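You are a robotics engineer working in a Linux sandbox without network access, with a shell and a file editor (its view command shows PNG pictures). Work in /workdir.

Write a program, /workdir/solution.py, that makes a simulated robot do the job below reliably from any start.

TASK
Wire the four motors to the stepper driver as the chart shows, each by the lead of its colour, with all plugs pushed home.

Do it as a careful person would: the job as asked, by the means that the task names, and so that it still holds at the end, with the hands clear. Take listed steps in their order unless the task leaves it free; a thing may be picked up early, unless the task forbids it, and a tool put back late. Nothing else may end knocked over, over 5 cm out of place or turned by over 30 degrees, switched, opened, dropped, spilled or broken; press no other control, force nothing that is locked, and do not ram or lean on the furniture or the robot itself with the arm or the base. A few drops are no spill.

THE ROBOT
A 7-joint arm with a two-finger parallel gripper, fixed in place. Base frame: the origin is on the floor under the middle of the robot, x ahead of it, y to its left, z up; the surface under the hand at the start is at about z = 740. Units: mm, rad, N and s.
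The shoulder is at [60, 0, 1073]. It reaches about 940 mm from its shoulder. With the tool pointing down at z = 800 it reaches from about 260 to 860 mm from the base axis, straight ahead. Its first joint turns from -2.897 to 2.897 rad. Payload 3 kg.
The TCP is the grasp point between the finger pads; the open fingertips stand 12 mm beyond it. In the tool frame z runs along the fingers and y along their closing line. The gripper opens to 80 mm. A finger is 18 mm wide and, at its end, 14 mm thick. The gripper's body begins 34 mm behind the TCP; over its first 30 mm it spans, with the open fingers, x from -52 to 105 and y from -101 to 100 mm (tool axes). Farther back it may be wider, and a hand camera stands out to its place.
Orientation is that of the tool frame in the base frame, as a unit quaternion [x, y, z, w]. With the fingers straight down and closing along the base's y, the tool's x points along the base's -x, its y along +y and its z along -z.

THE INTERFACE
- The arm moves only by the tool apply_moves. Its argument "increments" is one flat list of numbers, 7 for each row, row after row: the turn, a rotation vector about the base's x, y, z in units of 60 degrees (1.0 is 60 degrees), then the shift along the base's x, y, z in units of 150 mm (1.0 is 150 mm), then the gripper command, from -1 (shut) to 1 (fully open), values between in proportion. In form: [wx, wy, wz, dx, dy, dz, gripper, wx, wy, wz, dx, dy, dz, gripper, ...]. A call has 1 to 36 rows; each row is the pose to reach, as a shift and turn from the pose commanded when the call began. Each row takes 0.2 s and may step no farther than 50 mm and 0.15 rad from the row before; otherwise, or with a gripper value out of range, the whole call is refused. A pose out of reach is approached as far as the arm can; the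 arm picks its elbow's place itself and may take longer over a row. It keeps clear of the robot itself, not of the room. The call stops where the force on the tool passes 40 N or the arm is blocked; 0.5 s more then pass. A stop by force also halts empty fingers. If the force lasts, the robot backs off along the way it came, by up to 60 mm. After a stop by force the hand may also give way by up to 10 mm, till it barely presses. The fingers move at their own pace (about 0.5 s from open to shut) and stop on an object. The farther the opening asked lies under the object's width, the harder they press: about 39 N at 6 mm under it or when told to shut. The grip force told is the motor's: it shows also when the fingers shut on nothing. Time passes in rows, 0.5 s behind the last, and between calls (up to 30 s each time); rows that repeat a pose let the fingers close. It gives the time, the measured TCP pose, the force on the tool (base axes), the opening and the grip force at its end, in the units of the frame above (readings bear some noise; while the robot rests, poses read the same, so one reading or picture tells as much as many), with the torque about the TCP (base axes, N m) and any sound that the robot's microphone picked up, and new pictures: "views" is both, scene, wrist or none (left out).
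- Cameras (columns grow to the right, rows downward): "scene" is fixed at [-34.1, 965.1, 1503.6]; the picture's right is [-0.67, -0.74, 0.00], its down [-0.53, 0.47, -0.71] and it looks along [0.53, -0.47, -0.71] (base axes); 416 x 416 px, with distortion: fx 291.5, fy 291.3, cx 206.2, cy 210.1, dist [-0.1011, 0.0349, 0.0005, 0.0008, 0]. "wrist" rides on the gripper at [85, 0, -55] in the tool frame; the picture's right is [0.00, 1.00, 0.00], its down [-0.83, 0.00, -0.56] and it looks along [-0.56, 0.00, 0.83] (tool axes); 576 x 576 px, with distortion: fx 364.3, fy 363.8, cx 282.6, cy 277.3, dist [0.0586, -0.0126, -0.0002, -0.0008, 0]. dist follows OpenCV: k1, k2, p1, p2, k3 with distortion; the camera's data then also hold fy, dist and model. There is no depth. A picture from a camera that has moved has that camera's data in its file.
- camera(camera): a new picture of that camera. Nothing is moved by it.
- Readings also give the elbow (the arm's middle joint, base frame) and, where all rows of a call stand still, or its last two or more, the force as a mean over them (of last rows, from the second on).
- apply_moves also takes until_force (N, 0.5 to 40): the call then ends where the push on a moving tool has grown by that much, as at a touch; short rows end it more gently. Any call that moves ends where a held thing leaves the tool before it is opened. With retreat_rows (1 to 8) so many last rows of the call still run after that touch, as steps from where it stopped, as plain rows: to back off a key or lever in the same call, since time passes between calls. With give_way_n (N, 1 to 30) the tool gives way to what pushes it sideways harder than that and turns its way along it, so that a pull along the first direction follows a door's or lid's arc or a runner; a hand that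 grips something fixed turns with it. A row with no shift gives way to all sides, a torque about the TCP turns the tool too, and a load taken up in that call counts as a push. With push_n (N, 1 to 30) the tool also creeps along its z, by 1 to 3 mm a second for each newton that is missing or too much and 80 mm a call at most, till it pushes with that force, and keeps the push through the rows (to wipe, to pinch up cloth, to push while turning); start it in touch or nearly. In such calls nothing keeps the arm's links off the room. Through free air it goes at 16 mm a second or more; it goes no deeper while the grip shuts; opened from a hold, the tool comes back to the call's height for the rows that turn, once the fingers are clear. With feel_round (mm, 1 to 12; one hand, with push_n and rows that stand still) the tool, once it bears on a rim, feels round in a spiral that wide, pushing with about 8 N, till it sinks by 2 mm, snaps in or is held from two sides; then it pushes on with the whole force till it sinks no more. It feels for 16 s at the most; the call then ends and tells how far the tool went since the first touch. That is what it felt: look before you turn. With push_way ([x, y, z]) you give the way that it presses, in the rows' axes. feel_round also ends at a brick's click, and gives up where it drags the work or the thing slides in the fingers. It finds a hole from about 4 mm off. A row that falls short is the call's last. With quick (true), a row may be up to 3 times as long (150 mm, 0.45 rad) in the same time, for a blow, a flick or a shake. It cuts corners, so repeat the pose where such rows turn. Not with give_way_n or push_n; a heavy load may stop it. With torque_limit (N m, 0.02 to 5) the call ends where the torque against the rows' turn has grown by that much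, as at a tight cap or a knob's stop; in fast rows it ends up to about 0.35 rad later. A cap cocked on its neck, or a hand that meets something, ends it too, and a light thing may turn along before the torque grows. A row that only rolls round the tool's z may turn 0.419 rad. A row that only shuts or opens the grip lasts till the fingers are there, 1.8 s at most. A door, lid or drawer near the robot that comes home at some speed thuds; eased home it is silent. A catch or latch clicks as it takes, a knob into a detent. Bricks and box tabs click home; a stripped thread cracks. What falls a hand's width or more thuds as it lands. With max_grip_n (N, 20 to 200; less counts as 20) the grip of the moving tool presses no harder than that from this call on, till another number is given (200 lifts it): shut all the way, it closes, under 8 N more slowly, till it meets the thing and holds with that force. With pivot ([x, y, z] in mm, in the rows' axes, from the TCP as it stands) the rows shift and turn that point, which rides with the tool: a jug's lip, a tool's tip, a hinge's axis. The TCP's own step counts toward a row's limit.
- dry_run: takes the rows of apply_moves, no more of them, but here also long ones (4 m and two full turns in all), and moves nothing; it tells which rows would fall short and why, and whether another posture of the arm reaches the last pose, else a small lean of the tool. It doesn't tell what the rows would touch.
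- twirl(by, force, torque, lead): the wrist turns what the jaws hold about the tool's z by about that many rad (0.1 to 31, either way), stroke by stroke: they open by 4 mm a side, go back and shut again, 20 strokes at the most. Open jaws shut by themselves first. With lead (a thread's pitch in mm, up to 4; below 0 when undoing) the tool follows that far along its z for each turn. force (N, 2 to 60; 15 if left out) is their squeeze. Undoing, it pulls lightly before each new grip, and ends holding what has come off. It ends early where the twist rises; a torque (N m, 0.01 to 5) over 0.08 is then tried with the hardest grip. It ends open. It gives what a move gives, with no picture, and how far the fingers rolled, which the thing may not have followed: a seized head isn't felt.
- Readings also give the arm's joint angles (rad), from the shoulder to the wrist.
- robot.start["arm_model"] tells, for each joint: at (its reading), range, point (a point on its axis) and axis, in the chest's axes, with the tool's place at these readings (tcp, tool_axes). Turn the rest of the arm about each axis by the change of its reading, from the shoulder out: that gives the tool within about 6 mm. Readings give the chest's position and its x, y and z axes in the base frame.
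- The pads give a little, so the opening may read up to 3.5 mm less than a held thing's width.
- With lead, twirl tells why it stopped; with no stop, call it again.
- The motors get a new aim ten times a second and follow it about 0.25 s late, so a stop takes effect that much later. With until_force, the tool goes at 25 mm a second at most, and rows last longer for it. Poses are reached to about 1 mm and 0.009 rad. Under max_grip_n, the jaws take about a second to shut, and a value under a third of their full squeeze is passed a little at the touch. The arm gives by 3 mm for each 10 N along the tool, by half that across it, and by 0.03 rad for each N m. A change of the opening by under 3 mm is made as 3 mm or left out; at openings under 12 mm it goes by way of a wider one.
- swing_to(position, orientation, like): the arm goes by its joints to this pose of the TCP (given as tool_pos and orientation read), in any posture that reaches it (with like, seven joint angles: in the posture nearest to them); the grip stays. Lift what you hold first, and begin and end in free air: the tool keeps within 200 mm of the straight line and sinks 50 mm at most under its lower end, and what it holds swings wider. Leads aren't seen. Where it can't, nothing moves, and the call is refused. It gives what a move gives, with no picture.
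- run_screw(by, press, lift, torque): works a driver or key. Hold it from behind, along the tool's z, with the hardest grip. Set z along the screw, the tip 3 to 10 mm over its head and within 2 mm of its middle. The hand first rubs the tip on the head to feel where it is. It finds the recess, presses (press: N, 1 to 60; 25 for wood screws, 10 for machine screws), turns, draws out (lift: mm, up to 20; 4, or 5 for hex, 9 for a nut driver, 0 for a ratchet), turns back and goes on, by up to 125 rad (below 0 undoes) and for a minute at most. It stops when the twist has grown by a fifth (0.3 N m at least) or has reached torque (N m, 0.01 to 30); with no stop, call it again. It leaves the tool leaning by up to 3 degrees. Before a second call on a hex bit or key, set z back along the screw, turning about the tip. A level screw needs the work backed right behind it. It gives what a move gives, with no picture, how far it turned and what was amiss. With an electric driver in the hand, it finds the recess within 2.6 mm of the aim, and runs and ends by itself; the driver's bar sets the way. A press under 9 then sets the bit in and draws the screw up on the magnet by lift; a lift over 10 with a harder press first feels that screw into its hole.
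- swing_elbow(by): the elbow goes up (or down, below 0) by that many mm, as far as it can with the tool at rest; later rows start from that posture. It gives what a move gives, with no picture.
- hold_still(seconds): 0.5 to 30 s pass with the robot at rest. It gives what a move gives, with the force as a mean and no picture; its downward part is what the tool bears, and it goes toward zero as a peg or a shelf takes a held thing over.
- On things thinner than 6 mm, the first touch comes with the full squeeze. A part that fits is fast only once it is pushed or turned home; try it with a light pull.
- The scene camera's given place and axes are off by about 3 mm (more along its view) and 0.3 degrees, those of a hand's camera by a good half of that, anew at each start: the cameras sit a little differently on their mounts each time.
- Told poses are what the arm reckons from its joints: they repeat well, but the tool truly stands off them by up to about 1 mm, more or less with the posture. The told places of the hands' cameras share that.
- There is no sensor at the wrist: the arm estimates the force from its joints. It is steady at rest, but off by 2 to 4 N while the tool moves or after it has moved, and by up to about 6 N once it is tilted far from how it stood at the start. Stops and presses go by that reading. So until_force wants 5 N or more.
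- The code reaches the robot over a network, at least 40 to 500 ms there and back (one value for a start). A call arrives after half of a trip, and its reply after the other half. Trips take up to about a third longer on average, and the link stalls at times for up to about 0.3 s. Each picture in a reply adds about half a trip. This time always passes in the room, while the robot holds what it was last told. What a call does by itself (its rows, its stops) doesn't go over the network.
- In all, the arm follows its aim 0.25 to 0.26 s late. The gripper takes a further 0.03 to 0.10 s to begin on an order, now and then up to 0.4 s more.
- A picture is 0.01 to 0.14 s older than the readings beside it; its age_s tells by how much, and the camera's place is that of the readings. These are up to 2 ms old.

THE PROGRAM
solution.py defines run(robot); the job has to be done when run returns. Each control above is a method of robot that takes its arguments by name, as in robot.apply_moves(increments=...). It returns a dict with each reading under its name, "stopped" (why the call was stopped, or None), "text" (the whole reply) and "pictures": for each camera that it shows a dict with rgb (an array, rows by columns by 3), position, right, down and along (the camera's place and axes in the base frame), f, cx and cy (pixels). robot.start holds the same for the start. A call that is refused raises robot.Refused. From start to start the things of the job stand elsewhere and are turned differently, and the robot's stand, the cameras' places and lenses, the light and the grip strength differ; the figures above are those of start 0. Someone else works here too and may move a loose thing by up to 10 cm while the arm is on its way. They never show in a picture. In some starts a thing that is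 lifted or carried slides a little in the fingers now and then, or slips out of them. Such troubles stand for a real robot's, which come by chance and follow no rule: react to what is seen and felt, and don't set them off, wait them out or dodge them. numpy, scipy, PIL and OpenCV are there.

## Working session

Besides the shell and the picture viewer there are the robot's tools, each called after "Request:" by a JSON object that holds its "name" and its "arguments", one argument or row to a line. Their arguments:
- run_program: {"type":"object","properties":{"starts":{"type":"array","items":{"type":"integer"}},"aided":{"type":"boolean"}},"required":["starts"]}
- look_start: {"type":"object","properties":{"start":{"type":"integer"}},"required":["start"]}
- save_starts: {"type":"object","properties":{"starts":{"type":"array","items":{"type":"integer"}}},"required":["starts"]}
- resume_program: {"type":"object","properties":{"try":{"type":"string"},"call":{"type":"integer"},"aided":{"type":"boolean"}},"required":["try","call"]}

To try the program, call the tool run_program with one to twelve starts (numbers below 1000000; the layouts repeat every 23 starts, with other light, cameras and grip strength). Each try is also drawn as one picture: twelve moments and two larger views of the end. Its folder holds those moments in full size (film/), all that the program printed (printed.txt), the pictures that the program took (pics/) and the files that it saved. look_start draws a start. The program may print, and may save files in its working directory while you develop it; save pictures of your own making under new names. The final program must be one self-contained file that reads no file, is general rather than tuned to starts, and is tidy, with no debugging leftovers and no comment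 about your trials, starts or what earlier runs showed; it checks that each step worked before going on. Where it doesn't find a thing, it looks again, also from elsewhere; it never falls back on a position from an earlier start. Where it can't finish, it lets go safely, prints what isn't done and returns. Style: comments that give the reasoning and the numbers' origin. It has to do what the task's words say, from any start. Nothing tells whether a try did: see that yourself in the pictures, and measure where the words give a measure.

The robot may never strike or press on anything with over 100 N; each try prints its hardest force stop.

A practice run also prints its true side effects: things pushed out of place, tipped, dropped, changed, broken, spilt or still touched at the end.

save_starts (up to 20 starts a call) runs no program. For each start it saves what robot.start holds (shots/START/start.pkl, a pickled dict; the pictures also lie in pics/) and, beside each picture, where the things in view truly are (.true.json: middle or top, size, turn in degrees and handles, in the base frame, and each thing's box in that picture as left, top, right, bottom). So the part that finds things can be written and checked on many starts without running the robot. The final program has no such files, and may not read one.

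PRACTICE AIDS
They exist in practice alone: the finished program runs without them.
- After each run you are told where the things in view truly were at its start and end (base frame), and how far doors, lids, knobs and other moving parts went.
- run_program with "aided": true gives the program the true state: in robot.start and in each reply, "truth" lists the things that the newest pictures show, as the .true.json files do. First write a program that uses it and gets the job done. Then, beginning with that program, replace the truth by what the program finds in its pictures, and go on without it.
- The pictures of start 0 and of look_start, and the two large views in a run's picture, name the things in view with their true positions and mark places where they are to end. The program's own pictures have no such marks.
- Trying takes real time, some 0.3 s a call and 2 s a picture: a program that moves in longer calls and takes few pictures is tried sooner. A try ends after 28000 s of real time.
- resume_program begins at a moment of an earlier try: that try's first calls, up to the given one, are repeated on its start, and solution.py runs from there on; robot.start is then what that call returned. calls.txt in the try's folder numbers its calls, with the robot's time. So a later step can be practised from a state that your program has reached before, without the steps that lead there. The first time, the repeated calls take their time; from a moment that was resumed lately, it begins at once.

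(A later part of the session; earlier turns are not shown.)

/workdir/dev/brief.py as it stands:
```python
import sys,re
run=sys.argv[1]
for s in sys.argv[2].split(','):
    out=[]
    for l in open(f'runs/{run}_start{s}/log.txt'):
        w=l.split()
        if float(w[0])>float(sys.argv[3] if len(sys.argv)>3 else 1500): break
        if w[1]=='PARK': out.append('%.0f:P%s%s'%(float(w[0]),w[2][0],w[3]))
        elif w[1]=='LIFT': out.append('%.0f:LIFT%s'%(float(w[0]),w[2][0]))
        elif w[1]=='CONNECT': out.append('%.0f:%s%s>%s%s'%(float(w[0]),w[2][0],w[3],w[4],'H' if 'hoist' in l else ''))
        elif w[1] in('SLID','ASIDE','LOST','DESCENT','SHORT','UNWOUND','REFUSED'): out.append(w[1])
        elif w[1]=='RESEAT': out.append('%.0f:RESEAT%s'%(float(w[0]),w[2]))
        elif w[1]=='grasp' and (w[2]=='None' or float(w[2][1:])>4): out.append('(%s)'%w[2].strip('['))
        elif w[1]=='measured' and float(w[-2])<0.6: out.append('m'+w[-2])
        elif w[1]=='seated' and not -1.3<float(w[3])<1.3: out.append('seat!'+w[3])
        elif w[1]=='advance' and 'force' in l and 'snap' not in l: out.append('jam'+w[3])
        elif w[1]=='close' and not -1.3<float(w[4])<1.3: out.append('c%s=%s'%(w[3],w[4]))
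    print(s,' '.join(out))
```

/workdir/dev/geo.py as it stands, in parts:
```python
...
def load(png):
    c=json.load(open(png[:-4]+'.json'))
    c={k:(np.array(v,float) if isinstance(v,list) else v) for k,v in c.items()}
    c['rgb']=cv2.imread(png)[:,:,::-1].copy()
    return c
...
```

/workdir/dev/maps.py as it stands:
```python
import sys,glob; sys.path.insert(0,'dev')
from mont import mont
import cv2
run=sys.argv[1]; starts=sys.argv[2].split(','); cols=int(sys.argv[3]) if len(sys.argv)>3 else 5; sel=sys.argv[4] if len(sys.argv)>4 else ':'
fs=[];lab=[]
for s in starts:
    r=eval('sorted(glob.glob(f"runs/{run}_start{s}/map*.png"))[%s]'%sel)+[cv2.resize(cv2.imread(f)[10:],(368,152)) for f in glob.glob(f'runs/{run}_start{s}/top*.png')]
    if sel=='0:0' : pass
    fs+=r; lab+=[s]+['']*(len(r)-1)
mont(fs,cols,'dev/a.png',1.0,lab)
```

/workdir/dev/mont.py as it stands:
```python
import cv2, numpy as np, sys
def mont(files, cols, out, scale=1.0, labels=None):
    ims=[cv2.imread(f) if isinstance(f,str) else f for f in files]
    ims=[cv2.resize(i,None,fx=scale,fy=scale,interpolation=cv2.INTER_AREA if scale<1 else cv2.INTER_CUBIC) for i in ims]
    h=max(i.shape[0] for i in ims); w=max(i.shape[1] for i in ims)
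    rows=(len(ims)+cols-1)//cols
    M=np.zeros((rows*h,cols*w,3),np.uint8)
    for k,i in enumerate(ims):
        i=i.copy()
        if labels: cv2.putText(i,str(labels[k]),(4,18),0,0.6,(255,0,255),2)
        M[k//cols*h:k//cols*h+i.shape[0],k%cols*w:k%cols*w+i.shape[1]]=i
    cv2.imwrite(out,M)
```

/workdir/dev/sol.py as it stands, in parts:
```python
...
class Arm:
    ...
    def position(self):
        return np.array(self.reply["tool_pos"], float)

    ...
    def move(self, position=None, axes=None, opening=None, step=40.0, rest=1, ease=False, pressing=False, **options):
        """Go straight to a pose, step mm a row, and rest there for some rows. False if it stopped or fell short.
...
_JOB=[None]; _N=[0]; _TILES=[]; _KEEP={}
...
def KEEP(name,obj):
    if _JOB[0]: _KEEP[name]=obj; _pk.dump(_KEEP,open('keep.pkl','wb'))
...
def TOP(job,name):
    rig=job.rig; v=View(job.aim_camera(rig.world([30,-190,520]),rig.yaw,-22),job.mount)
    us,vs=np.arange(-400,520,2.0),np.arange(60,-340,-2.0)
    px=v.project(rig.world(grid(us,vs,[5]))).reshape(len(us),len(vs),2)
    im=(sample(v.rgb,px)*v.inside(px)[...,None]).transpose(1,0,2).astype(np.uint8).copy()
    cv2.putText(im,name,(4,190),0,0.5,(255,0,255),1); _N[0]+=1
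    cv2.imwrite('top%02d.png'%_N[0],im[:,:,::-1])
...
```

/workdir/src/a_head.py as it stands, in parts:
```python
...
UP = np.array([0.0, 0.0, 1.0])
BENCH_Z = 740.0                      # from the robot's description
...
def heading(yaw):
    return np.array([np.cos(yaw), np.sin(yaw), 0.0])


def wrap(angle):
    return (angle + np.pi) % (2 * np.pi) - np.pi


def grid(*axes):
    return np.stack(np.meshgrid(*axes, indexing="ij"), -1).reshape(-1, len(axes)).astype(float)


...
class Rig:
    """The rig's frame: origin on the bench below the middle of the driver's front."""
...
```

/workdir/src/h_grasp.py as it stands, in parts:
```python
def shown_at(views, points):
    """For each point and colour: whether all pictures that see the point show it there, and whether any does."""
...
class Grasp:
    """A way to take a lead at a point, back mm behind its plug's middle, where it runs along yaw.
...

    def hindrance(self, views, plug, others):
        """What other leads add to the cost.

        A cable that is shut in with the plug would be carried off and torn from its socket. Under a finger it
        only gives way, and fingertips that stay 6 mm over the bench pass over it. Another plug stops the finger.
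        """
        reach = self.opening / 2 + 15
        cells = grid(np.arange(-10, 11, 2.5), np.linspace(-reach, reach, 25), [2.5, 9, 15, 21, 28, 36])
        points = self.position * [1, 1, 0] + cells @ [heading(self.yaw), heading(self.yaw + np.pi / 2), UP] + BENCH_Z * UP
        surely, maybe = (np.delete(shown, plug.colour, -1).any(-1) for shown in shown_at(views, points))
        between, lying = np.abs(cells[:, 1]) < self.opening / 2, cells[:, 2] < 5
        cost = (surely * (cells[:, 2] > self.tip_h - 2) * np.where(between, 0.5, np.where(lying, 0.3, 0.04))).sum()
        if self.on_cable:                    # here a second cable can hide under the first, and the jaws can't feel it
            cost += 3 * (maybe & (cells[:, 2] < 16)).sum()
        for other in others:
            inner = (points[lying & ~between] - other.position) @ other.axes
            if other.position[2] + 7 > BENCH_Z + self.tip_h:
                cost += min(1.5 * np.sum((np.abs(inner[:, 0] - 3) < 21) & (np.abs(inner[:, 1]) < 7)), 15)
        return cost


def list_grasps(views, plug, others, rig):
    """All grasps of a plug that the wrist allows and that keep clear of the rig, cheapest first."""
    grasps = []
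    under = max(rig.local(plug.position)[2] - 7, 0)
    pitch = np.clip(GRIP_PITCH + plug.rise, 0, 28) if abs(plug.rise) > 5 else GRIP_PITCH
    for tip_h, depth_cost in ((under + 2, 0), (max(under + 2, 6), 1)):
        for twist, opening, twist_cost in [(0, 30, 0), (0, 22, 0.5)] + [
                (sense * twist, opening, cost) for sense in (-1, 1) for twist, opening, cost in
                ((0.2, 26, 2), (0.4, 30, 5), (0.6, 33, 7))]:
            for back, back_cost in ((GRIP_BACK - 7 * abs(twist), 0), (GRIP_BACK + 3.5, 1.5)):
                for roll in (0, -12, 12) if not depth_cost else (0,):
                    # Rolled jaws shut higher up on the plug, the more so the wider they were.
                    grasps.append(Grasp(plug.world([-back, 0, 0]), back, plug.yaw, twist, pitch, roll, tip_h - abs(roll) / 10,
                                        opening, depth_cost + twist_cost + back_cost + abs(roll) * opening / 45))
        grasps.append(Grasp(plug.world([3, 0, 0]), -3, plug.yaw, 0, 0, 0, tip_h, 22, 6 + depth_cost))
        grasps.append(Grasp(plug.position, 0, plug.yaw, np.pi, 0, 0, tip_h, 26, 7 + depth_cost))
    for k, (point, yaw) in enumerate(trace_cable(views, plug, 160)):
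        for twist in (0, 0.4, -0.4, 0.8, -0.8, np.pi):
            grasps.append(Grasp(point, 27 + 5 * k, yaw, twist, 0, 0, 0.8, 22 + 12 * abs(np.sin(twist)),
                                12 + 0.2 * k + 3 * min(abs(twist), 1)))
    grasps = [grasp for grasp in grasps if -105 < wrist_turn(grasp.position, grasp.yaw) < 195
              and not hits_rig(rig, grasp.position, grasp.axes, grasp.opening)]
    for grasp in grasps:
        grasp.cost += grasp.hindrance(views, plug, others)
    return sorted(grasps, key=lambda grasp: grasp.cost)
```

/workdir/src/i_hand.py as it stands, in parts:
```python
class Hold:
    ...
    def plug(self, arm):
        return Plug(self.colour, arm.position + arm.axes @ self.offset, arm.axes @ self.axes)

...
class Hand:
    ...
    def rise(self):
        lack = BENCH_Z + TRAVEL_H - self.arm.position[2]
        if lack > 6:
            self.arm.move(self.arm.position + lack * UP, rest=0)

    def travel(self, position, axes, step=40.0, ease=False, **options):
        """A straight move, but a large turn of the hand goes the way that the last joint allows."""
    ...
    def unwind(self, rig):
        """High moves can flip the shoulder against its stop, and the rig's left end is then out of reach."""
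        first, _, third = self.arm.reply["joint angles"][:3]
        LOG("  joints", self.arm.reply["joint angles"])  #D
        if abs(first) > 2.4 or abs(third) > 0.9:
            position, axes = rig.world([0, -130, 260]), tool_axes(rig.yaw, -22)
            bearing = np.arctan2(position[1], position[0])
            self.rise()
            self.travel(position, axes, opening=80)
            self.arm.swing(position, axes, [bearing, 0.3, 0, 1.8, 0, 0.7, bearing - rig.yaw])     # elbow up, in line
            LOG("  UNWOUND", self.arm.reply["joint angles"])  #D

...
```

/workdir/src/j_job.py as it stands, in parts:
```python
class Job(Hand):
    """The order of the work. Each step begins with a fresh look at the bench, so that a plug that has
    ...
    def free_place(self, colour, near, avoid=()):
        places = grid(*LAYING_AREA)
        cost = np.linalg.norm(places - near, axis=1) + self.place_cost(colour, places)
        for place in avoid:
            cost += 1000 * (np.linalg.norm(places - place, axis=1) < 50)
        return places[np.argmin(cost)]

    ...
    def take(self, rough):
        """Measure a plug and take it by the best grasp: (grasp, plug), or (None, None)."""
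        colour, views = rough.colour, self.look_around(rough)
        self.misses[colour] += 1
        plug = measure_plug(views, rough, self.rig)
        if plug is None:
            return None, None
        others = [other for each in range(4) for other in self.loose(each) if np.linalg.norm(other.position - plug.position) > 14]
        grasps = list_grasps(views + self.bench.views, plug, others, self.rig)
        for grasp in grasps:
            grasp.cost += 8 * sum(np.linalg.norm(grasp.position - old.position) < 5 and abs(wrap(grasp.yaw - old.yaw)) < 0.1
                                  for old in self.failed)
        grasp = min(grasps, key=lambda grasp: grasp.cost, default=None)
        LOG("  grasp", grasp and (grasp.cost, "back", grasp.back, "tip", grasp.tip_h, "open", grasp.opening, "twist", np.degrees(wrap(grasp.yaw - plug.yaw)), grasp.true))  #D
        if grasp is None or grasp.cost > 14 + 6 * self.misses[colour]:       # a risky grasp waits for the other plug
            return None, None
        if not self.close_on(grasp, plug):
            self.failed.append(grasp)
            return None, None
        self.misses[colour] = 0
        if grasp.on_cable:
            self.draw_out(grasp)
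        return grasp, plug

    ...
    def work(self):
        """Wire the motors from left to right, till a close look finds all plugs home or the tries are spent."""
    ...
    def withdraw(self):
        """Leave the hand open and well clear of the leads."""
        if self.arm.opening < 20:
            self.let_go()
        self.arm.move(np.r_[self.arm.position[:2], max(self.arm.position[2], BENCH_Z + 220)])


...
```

```bash
cd /workdir; python dev/brief.py 017 47,48,49,50,54,56,57,58,61,63,64,66 | cut -c1-800; python dev/maps.py 017 66,64 4 :
```

```text
47 30:Py0 62:Py1 94:r0>0 135:r0>3 SLID ASIDE 173:r0>3 214:Pb1 246:Pb0 278:g0>1 318:g0>2 359:b0>4 398:b0>6 440:y0>5H 499:y0>7
48 31:Pg1 LOST 60:Pg1 94:Pg0 127:Py0 161:Py1 195:r0>0 237:Pg0 (6.12) DESCENT 262:Pg0 (8.00) 296:r0>3 339:g0>1 381:g0>2 424:b0>4 465:b0>6 508:y0>5H UNWOUND 574:y0>7
49 32:Py0 69:Py1 104:r0>0 148:r0>3 191:g0>1 234:g0>2 (5.00) ASIDE 269:g0>2 313:b0>4 355:b0>6 399:y0>5H SLID ASIDE UNWOUND 466:y0>5 510:y0>7
50 UNWOUND 35:Py0 67:Py1 (6.50) 100:r0>0 140:r0>3 jam8.55 179:g0>1 218:g0>2 257:b0>4 296:b0>6 338:y0>5H UNWOUND 404:y0>7
54 31:Py0 65:Py1 LOST LOST 94:Py1 126:r0>0 168:r0>3 210:g0>1 251:g0>2 (6.37) ASIDE 285:g0>2 327:b0>4 369:b0>6 413:y0>5H UNWOUND 481:y0>7
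56 29:Py0 61:Py1 92:r0>0 131:r0>3 169:Pb1 201:Pb0 231:g0>1 271:g0>2 (6.37) ASIDE 307:g0>2 346:b0>4 385:b0>6 424:y0>5H SLID ASIDE 480:y0>5 518:y0>7
57 34:LIFTg UNWOUND 104:Py0 141:Py1 179:r0>0 227:r0>3 276:g0>1H 349:g0>2 393:b0>4 SLID ASIDE 439:b0>4 486:b0>6 SLID ASIDE 531:b0>6 578:y0>5H 646:y0>7
58 31:Py0 66:LIFTr 121:Py1 156:r1>3 197:r0>0 SLID ASIDE 240:r0>0 281:g0>1 321:g0>2 362:b0>4 402:b0>6 446:y0>5H 504:y0>7
61 30:Py0 62:Py1 94:r0>0 132:r0>3 171:g0>1 209:g0>2 (6.37) ASIDE 241:LIFTb (5.00) 295:g0>2 334:b0>4 372:b0>6 jam9.50 415:y0>5H 471:y0>7 UNWOUND
63 31:Py0 65:Py1 96:r0>0 138:r0>3 (5.00) ASIDE 174:r0>3 214:g0>1 253:g0>2 SLID ASIDE 292:g0>2 336:b0>4 383:b0>6 426:y0>5H 495:y0>7 SHORT seat!1.37
64 34:Py0 72:Py1 108:r0>0 156:r0>3 202:Pb1 237:Pb0 274:g0>1 321:Pb1 (14.6) 363:g0>2 (5.00) ASIDE 406:g0>2 SLID ASIDE 450:g0>2 495:b0>4 542:b0>6 SLID ASIDE 586:b0>6 634:y0>5H seat!1.53 SHORT UNWOUND 706:y0>7
66 33:Py0 69:Py1 105:r0>0 150:r0>3 195:g0>1 (6.37) ASIDE 232:g0>1 (6.50) DESCENT 259:g1>2 (12.8) DESCENT 285:g0>1 (8.50) DESCENT 313:g1>2 (13.0) DESCENT 339:g0>1 (12.0) DESCENT 365:g1>2 (13.2) DESCENT 403:g0>2 DESCENT 434:g1>2 (13.4) DESCENT 462:g0>1 (12.2) DESCENT 488:g1>2 (13.8) DESCENT 517:g0>1 (12.6) DESCENT 542:g1>2 (13.8) DESCENT 568:g0>1 (12.8) DESCENT 594:b0>4 641:b0>6 690:y0>5H SLID ASIDE 753:y0>5 798:y0>7 c2=inf c2=inf c1=inf c1=inf
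```

View /workdir/dev/a.png

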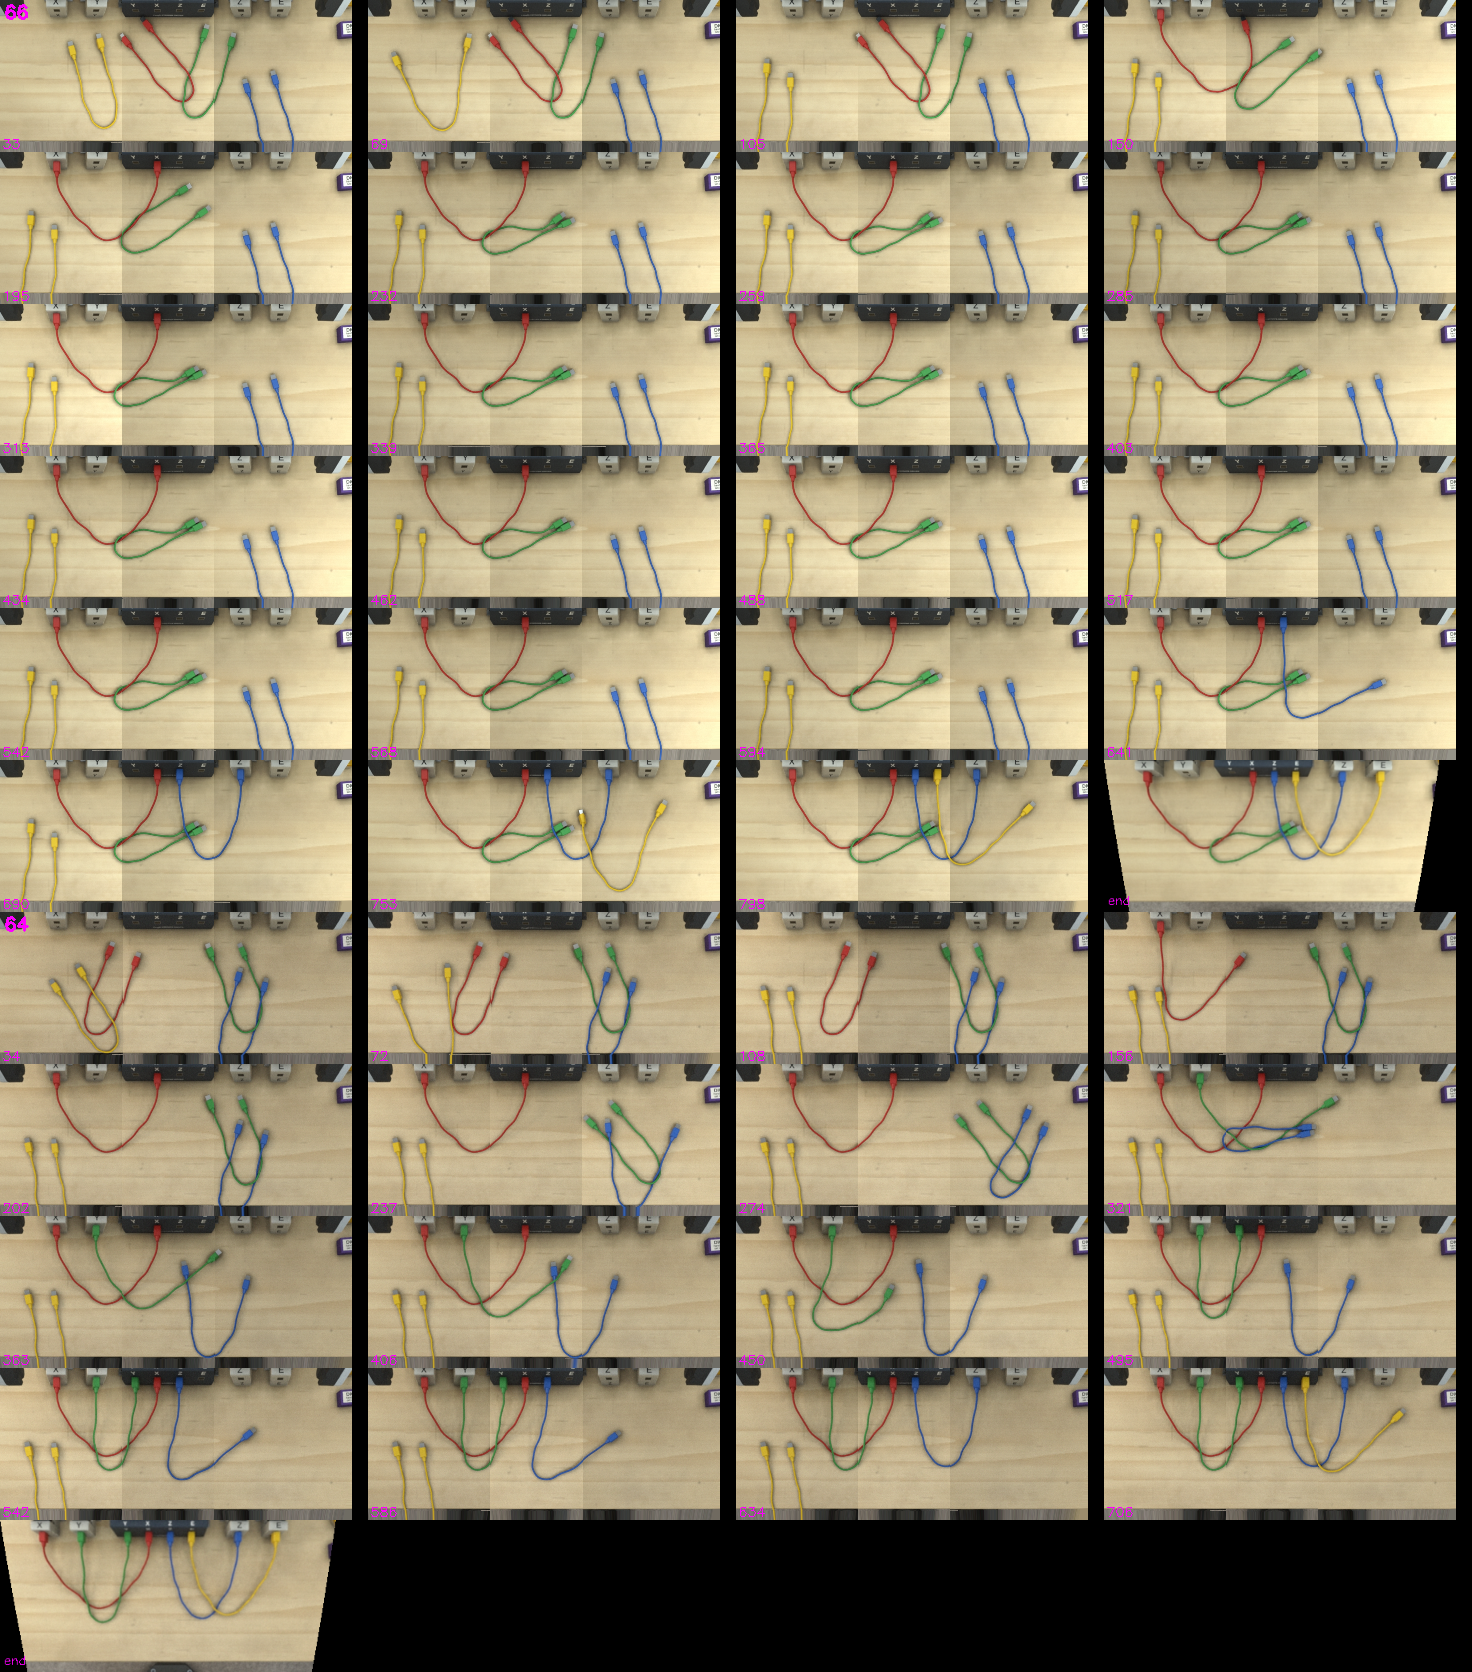

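```bash
cd /workdir; awk '$1>190 && $1<440' runs/017_start66/log.txt | grep -vE "joints" | cut -c1-230; python - <<'E'
import cv2
im=cv2.imread('/workdir/runs/017_start66/tiles.jpg'); cv2.imwrite('/workdir/dev/a.png',im[210:840])
E
```

```text
 194.6 scan 3 [0.31 inf inf 0.47 inf inf inf inf] [g>r r>g] [[g 36 -56 -60] [g 85 -110 -54] [b 199 -180 12] [b 266 -158 18] [y -343 -131 0] [y -284 -165 0]]
 194.6 CONNECT green 0 1 
 202.6   measured [34.8 -55.5 6.94] -59.7 rise -0.42 roll -0.39 score 1.00 1
 202.6   grasp [6.37 back 3.50 tip 0.80 open 22 twist 0.00 False]
 207.2   hover [0.52 0.18 -0.09] 1.00
 212.0   shut 13.9 43.8 [-0.05 0.38 0.19]
 212.0   ASIDE [35.0 -140] 0
 231.8 scan 3 [0.55 inf inf 0.75 inf inf inf inf] [g>r r>g] [[g 51 -124 -47] [g 75 -137 -66] [b 199 -180 12] [b 265 -159 18] [y -343 -129 0] [y -285 -164 0]]
 231.8 CONNECT green 0 1 
 239.9   measured [50.5 -126 6.98] -54.7 rise -1.11 roll 0.49 score 0.94 1
 239.9   grasp [6.50 back 7.00 tip 2.00 open 30 twist -22.9 False]
 244.8   hover [0.39 -0.12 -0.14] 0.86
 248.1   DESCENT stopped [0.12 -0.11 4.89] stopped in row 6: the force on the tool changed by as much as was asked; the commanded pose now lies on the row's line, as far along as the tool got
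 258.7 scan 3 [0.68 inf inf 0.20 inf inf inf inf] [g>r r>g] [[g 51 -125 -54] [g 75 -136 -66] [b 199 -180 12] [b 265 -158 18] [y -343 -131 0] [y -284 -164 0]]
 258.7 CONNECT green 1 2 
 266.6   measured [72.7 -136 5.68] -65.1 rise 0.37 roll 0.83 score 0.97 1
 266.6   grasp [12.8 back 47 tip 0.80 open 22.0 twist -0.08 False]
 271.6   hover [0.63 -0.13 0.09] 0.98
 275.0   DESCENT stopped [0.52 0.29 4.10] stopped in row 6: the force on the tool changed by as much as was asked; the commanded pose now lies on the row's line, as far along as the tool got
 285.4 scan 3 [0.91 inf inf 0.21 inf inf inf inf] [g>r r>g] [[g 49 -127 -54] [g 71 -136 -60] [b 199 -180 12] [b 265 -158 18] [y -343 -131 0] [y -284 -165 0]]
 285.4 CONNECT green 0 1 
 293.5   measured [51.7 -127 6.89] -56.9 rise -0.94 roll 0.55 score 0.80 1
 293.5   grasp [8.50 back 7.00 tip 2.00 open 33 twist -34.4 False]
 298.7   hover [0.16 -0.03 -0.09] 0.75
 301.8   DESCENT stopped [0.62 0.94 7.19] stopped in row 6: the force on the tool changed by as much as was asked; the commanded pose now lies on the row's line, as far along as the tool got
 312.7 scan 3 [1.04 inf inf 0.81 inf inf inf inf] [g>r r>g] [[g 51 -129 -60] [g 69 -137 -60] [b 198 -180 12] [b 266 -158 18] [y -343 -131 0] [y -284 -165 0]]
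 312.7 CONNECT green 1 2 
 320.7   measured [71.6 -137 6.43] -64.2 rise -0.16 roll 1.34 score 0.72 1
 320.7   grasp [13.0 back 52 tip 0.80 open 22.0 twist -0.12 False]
 325.6   hover [0.34 0.03 0.02] 0.78
 329.1   DESCENT stopped [0.13 0.60 3.90] stopped in row 6: the force on the tool changed by as much as was asked; the commanded pose now lies on the row's line, as far along as the tool got
 339.4 scan 3 [0.35 inf inf 1.02 inf inf inf inf] [g>r r>g] [[g 52 -130 -60] [g 69 -137 -60] [b 199 -180 12] [b 265 -158 18] [y -343 -129 0] [y -284 -165 0]]
 339.4 CONNECT green 0 1 
 347.5   measured [52.7 -129 6.84] -60.2 rise -0.02 roll 1.30 score 0.72 1
 347.5   grasp [12.0 back 27 tip 0.80 open 22.0 twist 0.75 False]
 351.9   hover [-0.19 -0.10 -0.04] 0.79
 355.2   DESCENT stopped [0.48 0.49 4.20] stopped in row 6: the force on the tool changed by as much as was asked; the commanded pose now lies on the row's line, as far along as the tool got
 365.3 scan 3 [0.62 inf inf 0.41 inf inf inf inf] [g>r r>g] [[g 50 -130 -60] [g 69 -136 -60] [b 198 -180 12] [b 266 -160 18] [y -343 -130 0] [y -284 -165 0]]
 365.3 CONNECT green 1 2 
 373.5   measured [71.0 -136 6.78] -64.2 rise 0.38 roll 1.48 score 0.70 1
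 373.5   grasp [13.2 back 57 tip 0.80 open 22.0 twist 0.53 False]
 378.0   hover [0.13 0.09 -0.01] 0.75
 381.4   DESCENT stopped [-0.17 -0.29 3.80] stopped in row 6: the force on the tool changed by as much as was asked; the commanded pose now lies on the row's line, as far along as the tool got
 403.0 scan 6 [0.73 inf inf 0.44 inf inf inf inf] [g>r r>g] [[g 69 -136 -60] [b 199 -179 12] [b 265 -158 18] [y -343 -130 0] [y -285 -165 0]]
 403.0 CONNECT green 0 2 
 412.1   measured [71.0 -136 6.70] -64.2 rise 0.29 roll 1.37 score 0.67 16
 412.1   grasp [0.00 back 3.50 tip 2.00 open 30 twist 0.00 True]
 420.2   hover [0.24 0.21 0.07] 0.80
 423.0   DESCENT stopped [0.11 0.68 12.4] stopped in row 5: the force on the tool changed by as much as was asked; the commanded pose now lies on the row's line, as far along as the tool got
 433.6 scan 3 [0.59 inf inf 0.39 inf inf inf inf] [g>r r>g] [[g 50 -130 -60] [g 69 -137 -60] [b 199 -180 12] [b 266 -159 18] [y -343 -130 0] [y -284 -165 0]]
 433.6 CONNECT green 1 2 
```

View /workdir/dev/a.png

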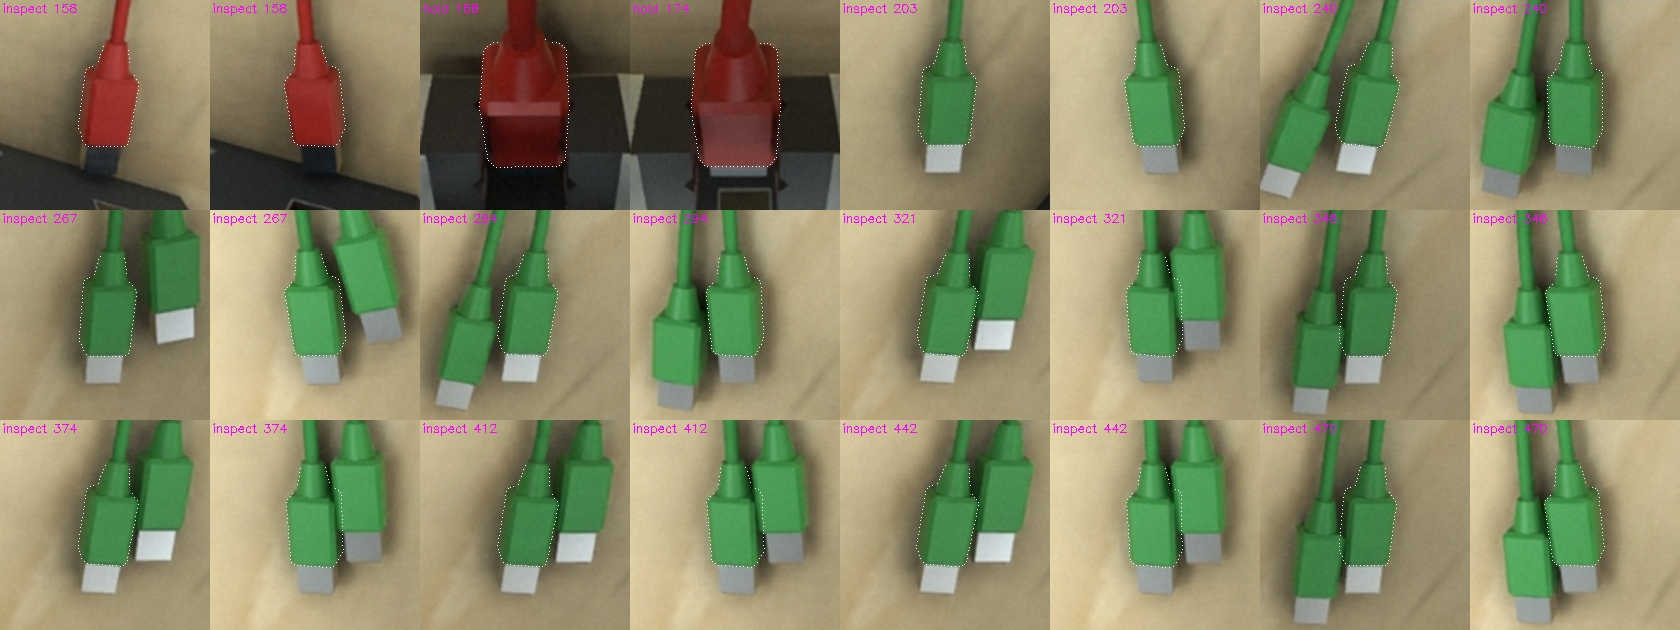

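```bash
cd /workdir; python dev/t_press.py 015,017 | grep -E "^SLID"; grep -h -B3 -E "LOST|DESCENT|SHORT" runs/017_start{48,54,63,64}/log.txt | cut -c1-150; cat dev/pics.py dev/pt.py; ls runs/017_start66/pics | head -5;  ls runs/017_start66/pics | wc -l; wc -l runs/017_start66/pictimes.txt
```

```text
SLID 015_start1/ 384.2 g [[1.94, -0.64, 0.39, -0.71, 0.91, 114.0], [-0.66, 0.21, -1.48, 2.51, 0.57, 100.0]]
SLID 015_start3/ 585.2 y [[1.19, 0.71, -0.28, -0.15, 0.86, 115.0], [-0.2, 0.12, -2.57, 0.97, 0.33, 77.0]]
SLID 015_start4/ 505.0 y [[3.48, 0.58, -0.31, 4.69, 0.88, 126.0], [0.54, -0.09, -2.08, 1.42, 0.75, 113.0]]
SLID 015_start7/ 570.8 y [[4.83, -0.48, -0.94, 7.15, 0.63, 118.0], [1.95, 0.08, -1.99, 3.04, 0.81, 121.0]]
SLID 015_start9/ 174.0 r [[0.88, 0.73, 0.2, -2.16, 0.87, 115.0], [0.56, 0.29, -1.02, 4.33, 0.58, 95.0]]
SLID 015_start9/ 519.4 y [[0.63, 0.82, 0.3, 0.41, 0.81, 8.0], [1.01, 0.1, -0.24, 0.06, 0.91, 116.0]]
SLID 017_start47 134.9 r [[1.61, -0.02, -0.03, 0.14, 0.91, 120.0], [-1.16, 0.32, -0.92, 4.88, 0.79, 112.0]]
SLID 017_start49 398.7 y [[0.07, 0.53, 0.97, -0.94, 0.91, 111.0], [0.13, 0.06, -2.01, 4.99, 0.71, 100.0]]
SLID 017_start56 424.4 y [[0.53, -0.31, 0.41, -0.19, 0.98, 115.0], [0.27, -0.28, 0.2, 2.17, 0.77, 115.0]]
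SLID 017_start57 393.4 b [[1.24, -0.23, 0.48, 0.11, 0.9, 113.0], [0.09, -0.27, -0.74, 4.74, 0.85, 105.0]]
SLID 017_start57 485.7 b [[0.94, -0.04, 0.43, -0.83, 0.71, 113.0], [0.25, -0.13, -0.78, 4.4, 0.87, 106.0]]
SLID 017_start58 197.3 r [[1.23, -0.09, 0.32, 0.22, 0.53, 115.0], [0.37, 0.49, -2.22, -4.24, 0.87, 113.0]]
SLID 017_start63 253.2 g [[0.66, 0.82, 0.5, -0.45, 0.83, 114.0], [-0.39, -0.04, -1.33, 6.26, 0.97, 106.0]]
SLID 017_start64 406.2 g [[3.18, -0.59, -0.28, 0.64, 0.79, 118.0], [-0.04, -0.34, -1.99, 0.73, 0.26, 91.0]]
SLID 017_start64 541.5 b [[1.64, -1.0, 0.48, 0.03, 0.82, 113.0], [-0.15, 0.04, -0.72, 3.51, 0.85, 106.0]]
SLID 017_start66 689.9 y [[0.74, 0.39, 0.47, 0.37, 0.92, 117.0], [-0.36, -0.18, 0.15, 2.27, 0.7, 116.0]]
  38.4   grasp [0.00 back 3.50 tip 2.61 open 30 twist 0.00 True]
  43.0   hover [0.03 0.40 -0.05] 1.00
  47.7   shut 14.1 36.7 [0.27 0.52 0.08]
  49.8   LOST 0.00 stopped in row 1: the held thing left the tool; the commanded pose is now the measured one
--
 245.0   measured [-5.13 -64.4 7.50] -35.4 rise -3.04 roll -0.09 score 0.97 1
 245.0   grasp [6.12 back 7.00 tip 2.50 open 26 twist 11.5 True]
 249.4   hover [0.29 0.54 -0.01] 0.87
 252.4   DESCENT stopped [-0.45 -0.38 3.89] stopped in row 6: the force on the tool changed by as much as was asked; the commanded pose now lies on th
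--
  72.8   grasp [1.04 back 3.50 tip 6.00 open 30 twist 0.00 True]
  77.1   hover [0.73 -0.44 0.13] 1.00
  81.6   shut 14.0 38.1 [0.38 0.22 -0.01]
  83.2   LOST 0.00 stopped in row 3: the held thing left the tool; the commanded pose is now the measured one
  83.2   LOST 0.00 stopped in row 3: the held thing left the tool; the commanded pose is now the measured one
--
 495.4   close look 6 0.80 1.00
 495.4 scan 3 [1.20 1.16 2.18 2.02 2.29 2.02 3.69 inf] [g>r y>b] [[y 321 -77 -47]]
 495.4 CONNECT yellow 0 7 
 499.5   SHORT [-4.81 -69.8 -0.18] [0.27 1.37 -0.36 0.40 0.38 1.54 0.18]
--
 684.9   advance -5 0.22 [-0.10 -19.2 -0.94] snap None
 690.1   seated 5 1.53 1.00
 690.1   joints [2.83 -1.45 -1.77 1.80 -1.59 1.25 0.70]
 693.0   SHORT [69.1 8.76 -82.5] [2.85 -1.34 -1.60 1.80 -1.29 1.56 0.72]
"""pics.py run start t0 t1 [cols scale]: wrist pictures taken between two times (times come from the log's PIC lines or by order)"""
import sys,glob,json,re; sys.path.insert(0,'dev')
from mont import mont
run=f'runs/{sys.argv[1]}_start{sys.argv[2]}'; t0,t1=map(float,sys.argv[3:5])
fs=sorted(glob.glob(run+'/pics/*_wrist.png'))[1:]
import os
if os.path.exists(run+'/pictimes.txt'):
    ts=[float(l) for l in open(run+'/pictimes.txt')]
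else:
    T=float(open(run+'/calls.txt').read().split('\n')[-2].split()[1]); N=int(os.path.basename(fs[-1])[:3]); ts=[int(os.path.basename(f)[:3])*T/N for f in fs]
sel=[(f,t) for f,t in zip(fs,ts) if t0<=t<=t1]
print(len(fs),len(ts),len(sel))
mont([f for f,t in sel],int(sys.argv[5]) if len(sys.argv)>5 else 5,sys.argv[7] if len(sys.argv)>7 else 'dev/a.png',float(sys.argv[6]) if len(sys.argv)>6 else 0.55,['%.0f %s'%(t,f[-13:-10]) for f,t in sel])
"""pt.py out cols scale run_start:t[,t..] ... : wrist pictures nearest to times (by calls.txt)"""
import sys,glob,re,os; sys.path.insert(0,'dev')
from mont import mont
import numpy as np
fs=[];lab=[]
for a in sys.argv[4:]:
    r,ts=a.split(':'); run='runs/'+r.replace('_','_start')
    F=sorted(glob.glob(run+'/pics/*_wrist.png'),key=lambda f:int(os.path.basename(f).split('_')[0]))[1:]
    T=np.array([float(l) for l in open(run+'/pictimes.txt')])[:len(F)]
    for t in ts.split(','):
        ks=[int(np.argmin(abs(T-float(t))))] if '-' not in t else np.flatnonzero((T>=float(t.split('-')[0]))&(T<=float(t.split('-')[1])))
        for k in ks: fs.append(F[k]); lab.append('%s %.0f %s'%(r,T[k],os.path.basename(F[k])[:3]))
mont(fs,int(sys.argv[2]),sys.argv[1],float(sys.argv[3]),lab)
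000_scene.json
000_scene.png
000_wrist.json
000_wrist.png
001_wrist.json
360
175 runs/017_start66/pictimes.txt
```

```bash
cd /workdir; python - <<'E'
def sub(f,a,b,n=1):
    s=open(f).read(); assert s.count(a)>=1,(f,a); assert n==0 or s.count(a)==n,(f,a,s.count(a)); open(f,'w').write(s.replace(a,b))
f='src/h_grasp.py'
s=open(f).read(); a=s.index('    def hindrance('); b=s.index('def list_grasps(')
s=s[:a]+'''    def hindrance(self, views, plug, others):
        """What other leads, and the lead's own other leg, add to the cost.

        A cable that is shut in with the plug would be carried off and torn from its socket. Under a finger it
        only gives way, and fingertips that stay 6 mm over the bench pass over it. Another plug stops the finger.
        """
        reach = self.opening / 2 + 15
        cells = grid(np.arange(-10, 11, 2.5), np.linspace(-reach, reach, 25), [2.5, 9, 15, 21, 28, 36])
        points = self.position * [1, 1, 0] + cells @ [heading(self.yaw), heading(self.yaw + np.pi / 2), UP] + BENCH_Z * UP
        between, lying, met = np.abs(cells[:, 1]) < self.opening / 2, cells[:, 2] < 5, cells[:, 2] > self.tip_h - 2
        in_all, in_any = shown_at(views, points)
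        surely, maybe = (np.delete(shown, plug.colour, -1).any(-1) for shown in (in_all, in_any))
        twin = in_all[:, plug.colour] & ~between & met & (cells[:, 2] < 12)
        cost = (surely * met * np.where(between, 0.5, np.where(lying, 0.3, 0.04))).sum() + 0.3 * twin.sum()
        if self.on_cable:                    # the tips must reach the bench, and the jaws can't feel a second cable
            cost += 3 * (maybe & (cells[:, 2] < 16) | twin).sum()
        for other in others:
            along, across, _ = ((points[lying & ~between] - other.position) @ other.axes).T
            if other.position[2] + 7 > BENCH_Z + self.tip_h:         # its cone holds the cable up for 10 mm more
                cost += min(1.5 * np.sum((-32 < along) & (along < 24) & (np.abs(across) < np.where(along > -18, 7, 4))), 20)
        return cost


'''+s[b:]
open(f,'w').write(s)
sub(f,'''        for twist in (0, 0.4, -0.4, 0.8, -0.8, np.pi):
            grasps.append(Grasp(point, 27 + 5 * k, yaw, twist, 0, 0, 0.8, 22 + 12 * abs(np.sin(twist)),
                                12 + 0.2 * k + 3 * min(abs(twist), 1)))
''','''        for twist, opening, cost in ((0, 22, 12), (0, 15, 13), (0.4, 26, 13), (-0.4, 26, 13), (0.8, 31, 14),
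                                     (-0.8, 31, 14), (np.pi, 22, 15)):
            grasps.append(Grasp(point, 27 + 5 * k, yaw, twist, 0, 0, 0.8, opening, cost + 0.2 * k))
''')
f='src/j_job.py'
sub(f,"np.linalg.norm(grasp.position - old.position) < 5 and abs(wrap(grasp.yaw - old.yaw)) < 0.1","np.linalg.norm(grasp.position - old.position) < 11 and abs(wrap(grasp.yaw - old.yaw)) < 0.15")
sub(f,"cost += 1000 * (np.linalg.norm(places - place, axis=1) < 50)","cost += 1000 * (np.linalg.norm(places - place, axis=1) < 70)       # as far as a lead's plugs lie at rest")
f='src/i_hand.py'
sub(f,'''            self.rise()
            self.travel(position, axes, opening=80)
''','''            self.arm.move(np.r_[self.arm.position[:2], position[2]], rest=0)
            self.travel(position, axes, opening=80)
''')
E
cat > dev/mkresume.sh <<'E'
#!/bin/sh
# sh dev/mkresume.sh 017_start66 time [extra]: build a program that goes on from a moment; prints the call number
cat > dev/r_resume.py <<P


def run(robot):
    import pickle
    if 'wrist' not in robot.start.get('pictures',{}): robot.start=robot.apply_moves(increments=[0,0,0,0,0,0,1],views='wrist')
    job=Job(robot); _JOB[0]=job
    o,y,job.mount,job.wood=pickle.load(open('/workdir/runs/$1/keep.pkl','rb'))['cal']; job.rig=Rig(o,y); job.chart=(0,1,1,0,2,3,2,3)
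    KEEP('cal',(o,y,job.mount,job.wood))
    job.work(); job.withdraw(); TOP(job,'end'); print(job.gaps)
P
[ -n "$3" ] && cat $3 >> dev/r_resume.py
sh dev/build.sh dev/r_resume.py
awk -v t=$2 '$2>t-4 && $2<t+2' runs/$1/calls.txt
E
sh dev/mkresume.sh 017_start66 339.4
```

```text
131 336.5 s apply_moves
132 339.4 s apply_moves
```

Request:
{"name": "resume_program", "arguments": {
  "try": "017_start66",
  "call": 132
}}

```text
start 66: the program ran to its end; ended at 785 s after 185 calls; force stops 0; side effects: none; picture: runs/018_start66/film.png
truly, at the start (base frame, mm): motor lead middle [435.0, 467.0, 744.0]; lead plug middle [415.0, 594.0, 747.0], turned -6.0 degrees; lead plug middle [481.0, 584.0, 747.0], turned -5.0 degrees; motor lead middle [476.0, 381.0, 744.0]; lead plug middle [567.0, 469.0, 747.0], turned -62.0 degrees; lead plug middle [602.0, 405.0, 747.0], turned -61.0 degrees; motor lead middle [521.0, 174.0, 743.0]; lead plug middle [548.0, 299.0, 747.0], turned -29.0 degrees; lead plug middle [611.0, 264.0, 747.0], turned -29.0 degrees; motor lead middle [274.0, 549.0, 743.0]; lead plug middle [304.0, 673.0, 747.0], turned -30.0 degrees; lead plug middle [366.0, 637.0, 747.0], turned -30.0 degrees
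truly, at the end (base frame, mm): motor lead middle [350.0, 614.0, 755.0]; lead plug middle [332.0, 750.0, 772.0], turned -45.0 degrees; lead plug middle [509.0, 573.0, 772.0], turned -45.0 degrees; motor lead middle [348.0, 586.0, 755.0]; lead plug middle [396.0, 686.0, 772.0], turned -45.0 degrees; lead plug middle [474.0, 609.0, 772.0], turned -45.0 degrees; motor lead middle [518.0, 398.0, 755.0]; lead plug middle [545.0, 538.0, 772.0], turned -45.0 degrees; lead plug middle [658.0, 425.0, 772.0], turned -45.0 degrees; motor lead middle [569.0, 354.0, 756.0]; lead plug middle [580.0, 502.0, 772.0], turned -45.0 degrees; lead plug middle [722.0, 361.0, 772.0], turned -45.0 degrees
[-0.1179851  -0.10713196 -0.12868369 -0.02861588  0.03040834  0.35360579
  0.07884558  0.02241383]
```

```bash
cd /workdir; python dev/brief.py 018 66 | cut -c1-800; python dev/maps.py 018 66 4 :; grep -E "grasp|shut|ASIDE|advance" runs/018_start66/log.txt | head -24 | cut -c1-140
```

```text
66 356:g0>1 (14.0) ASIDE 395:g0>1 SLID ASIDE 437:g0>1 481:g0>2 528:b0>4 574:b0>6 624:y0>5H 688:y0>7 SLID ASIDE 732:y0>7
 362.3   grasp [14.0 back 77 tip 0.80 open 22 twist -35.4 False]
 372.8   shut 2.80 44.5 [-0.10 0.25 -0.30]
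 375.6   ASIDE [-45.0 -160] 0
 403.1   grasp [0.00 back 3.50 tip 3.08 open 30 twist 0.00 True]
 412.6   shut 13.9 43.8 [-0.69 0.35 -0.69]
 419.9   ASIDE [-175 -120] 0
 445.6   grasp [0.00 back 3.50 tip 6.09 open 30 twist 0.00 True]
 455.1   shut 14.3 44.6 [-0.16 -0.00 0.41]
 464.0   advance 7.50 7.29 [-0.07 -1.77 1.80]  None
 466.6   advance -5 -3.11 [0.31 -12.8 1.69] snap None
 490.7   grasp [0.00 back 3.50 tip 2.00 open 30 twist 0.00 True]
 500.5   shut 13.9 43.8 [-0.61 -0.13 -0.41]
 511.1   advance 7.50 8.40 [-0.50 -3.46 -1.10]  None
 513.7   advance -5 -1.97 [0.22 -10.7 1.19] snap None
 536.5   grasp [0.00 back 3.50 tip 2.00 open 30 twist 0.00 True]
 546.2   shut 14.3 44.4 [-0.06 0.13 -0.11]
 556.6   advance 7.50 8.14 [-0.57 -4.53 -0.60]  None
 559.3   advance -5 -0.92 [-1.08 -16.2 2.25] snap None
 583.7   grasp [0.00 back 3.50 tip 2.00 open 30 twist 0.00 True]
 596.4   shut 14.3 44.4 [-0.23 -0.23 -0.31]
 606.3   advance 7.50 8.20 [-0.78 -3.61 0.10]  None
 608.9   advance -5 -1.36 [-1.32 -12.3 2.88] snap None
 630.9   grasp [0.00 back 3.50 tip 2.00 open 30 twist 0.00 True]
 640.9   shut 13.9 43.7 [0.06 0.01 0.09]
```

View /workdir/dev/a.png

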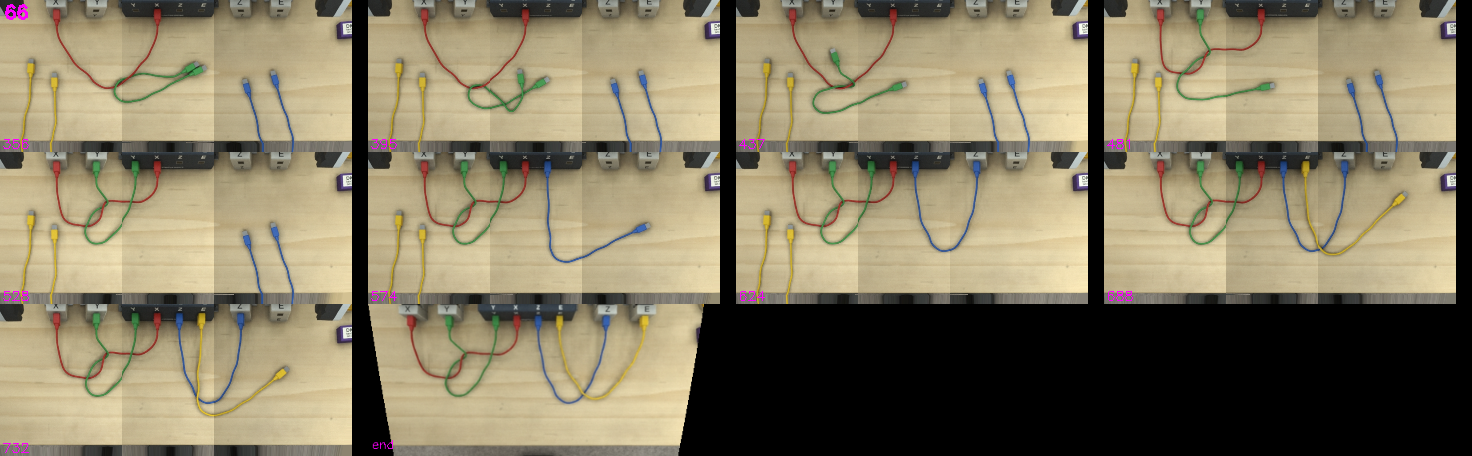

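```bash
cd /workdir; ls; ls src dev; wc -l src/*; cat dev/build.sh
```

```text
dev
pics
runs
shots
solution.py
src
start0
dev:
__pycache__
a.png
b.png
base.py
brief.py
build.sh
cal.pkl
coarse.pkl
data.py
geo.py
h_job_old.py
maps.py
mkresume.sh
mont.py
o.txt
overs.py
pics.py
pt.py
r_direct.py
r_fault.py
r_lay.py
r_none.py
r_park.py
r_post.py
r_reach.py
r_resume.py
s1.png
s2.png
sol.py
src_v1
src_v2
t_cal.py
t_col.py
t_cross.py
t_cross2.py
t_hold.py
t_over.py
t_plug.py
t_press.py
t_rig.py
t_slid.py
tops.py
w1.png
w2.png
z_debug.py

src:
a_head.py
b_view.py
c_arm.py
d_rig.py
e_sock.py
f_plug.py
g_bench.py
h_grasp.py
i_hand.py
j_job.py
   77 src/a_head.py
   41 src/b_view.py
   77 src/c_arm.py
   54 src/d_rig.py
  114 src/e_sock.py
  260 src/f_plug.py
   59 src/g_bench.py
  132 src/h_grasp.py
  292 src/i_hand.py
  310 src/j_job.py
 1416 total
#!/bin/sh
# dev build: sh dev/build.sh [extra file] ; final: sh dev/build.sh final
cd /workdir
if [ "$1" = final ]; then cat src/*.py | grep -v '#D$' > solution.py
else cat src/*.py dev/z_debug.py $1 > dev/sol.py; [ -n "$1" ] && cp dev/sol.py solution.py; fi
python -m py_compile dev/sol.py
```

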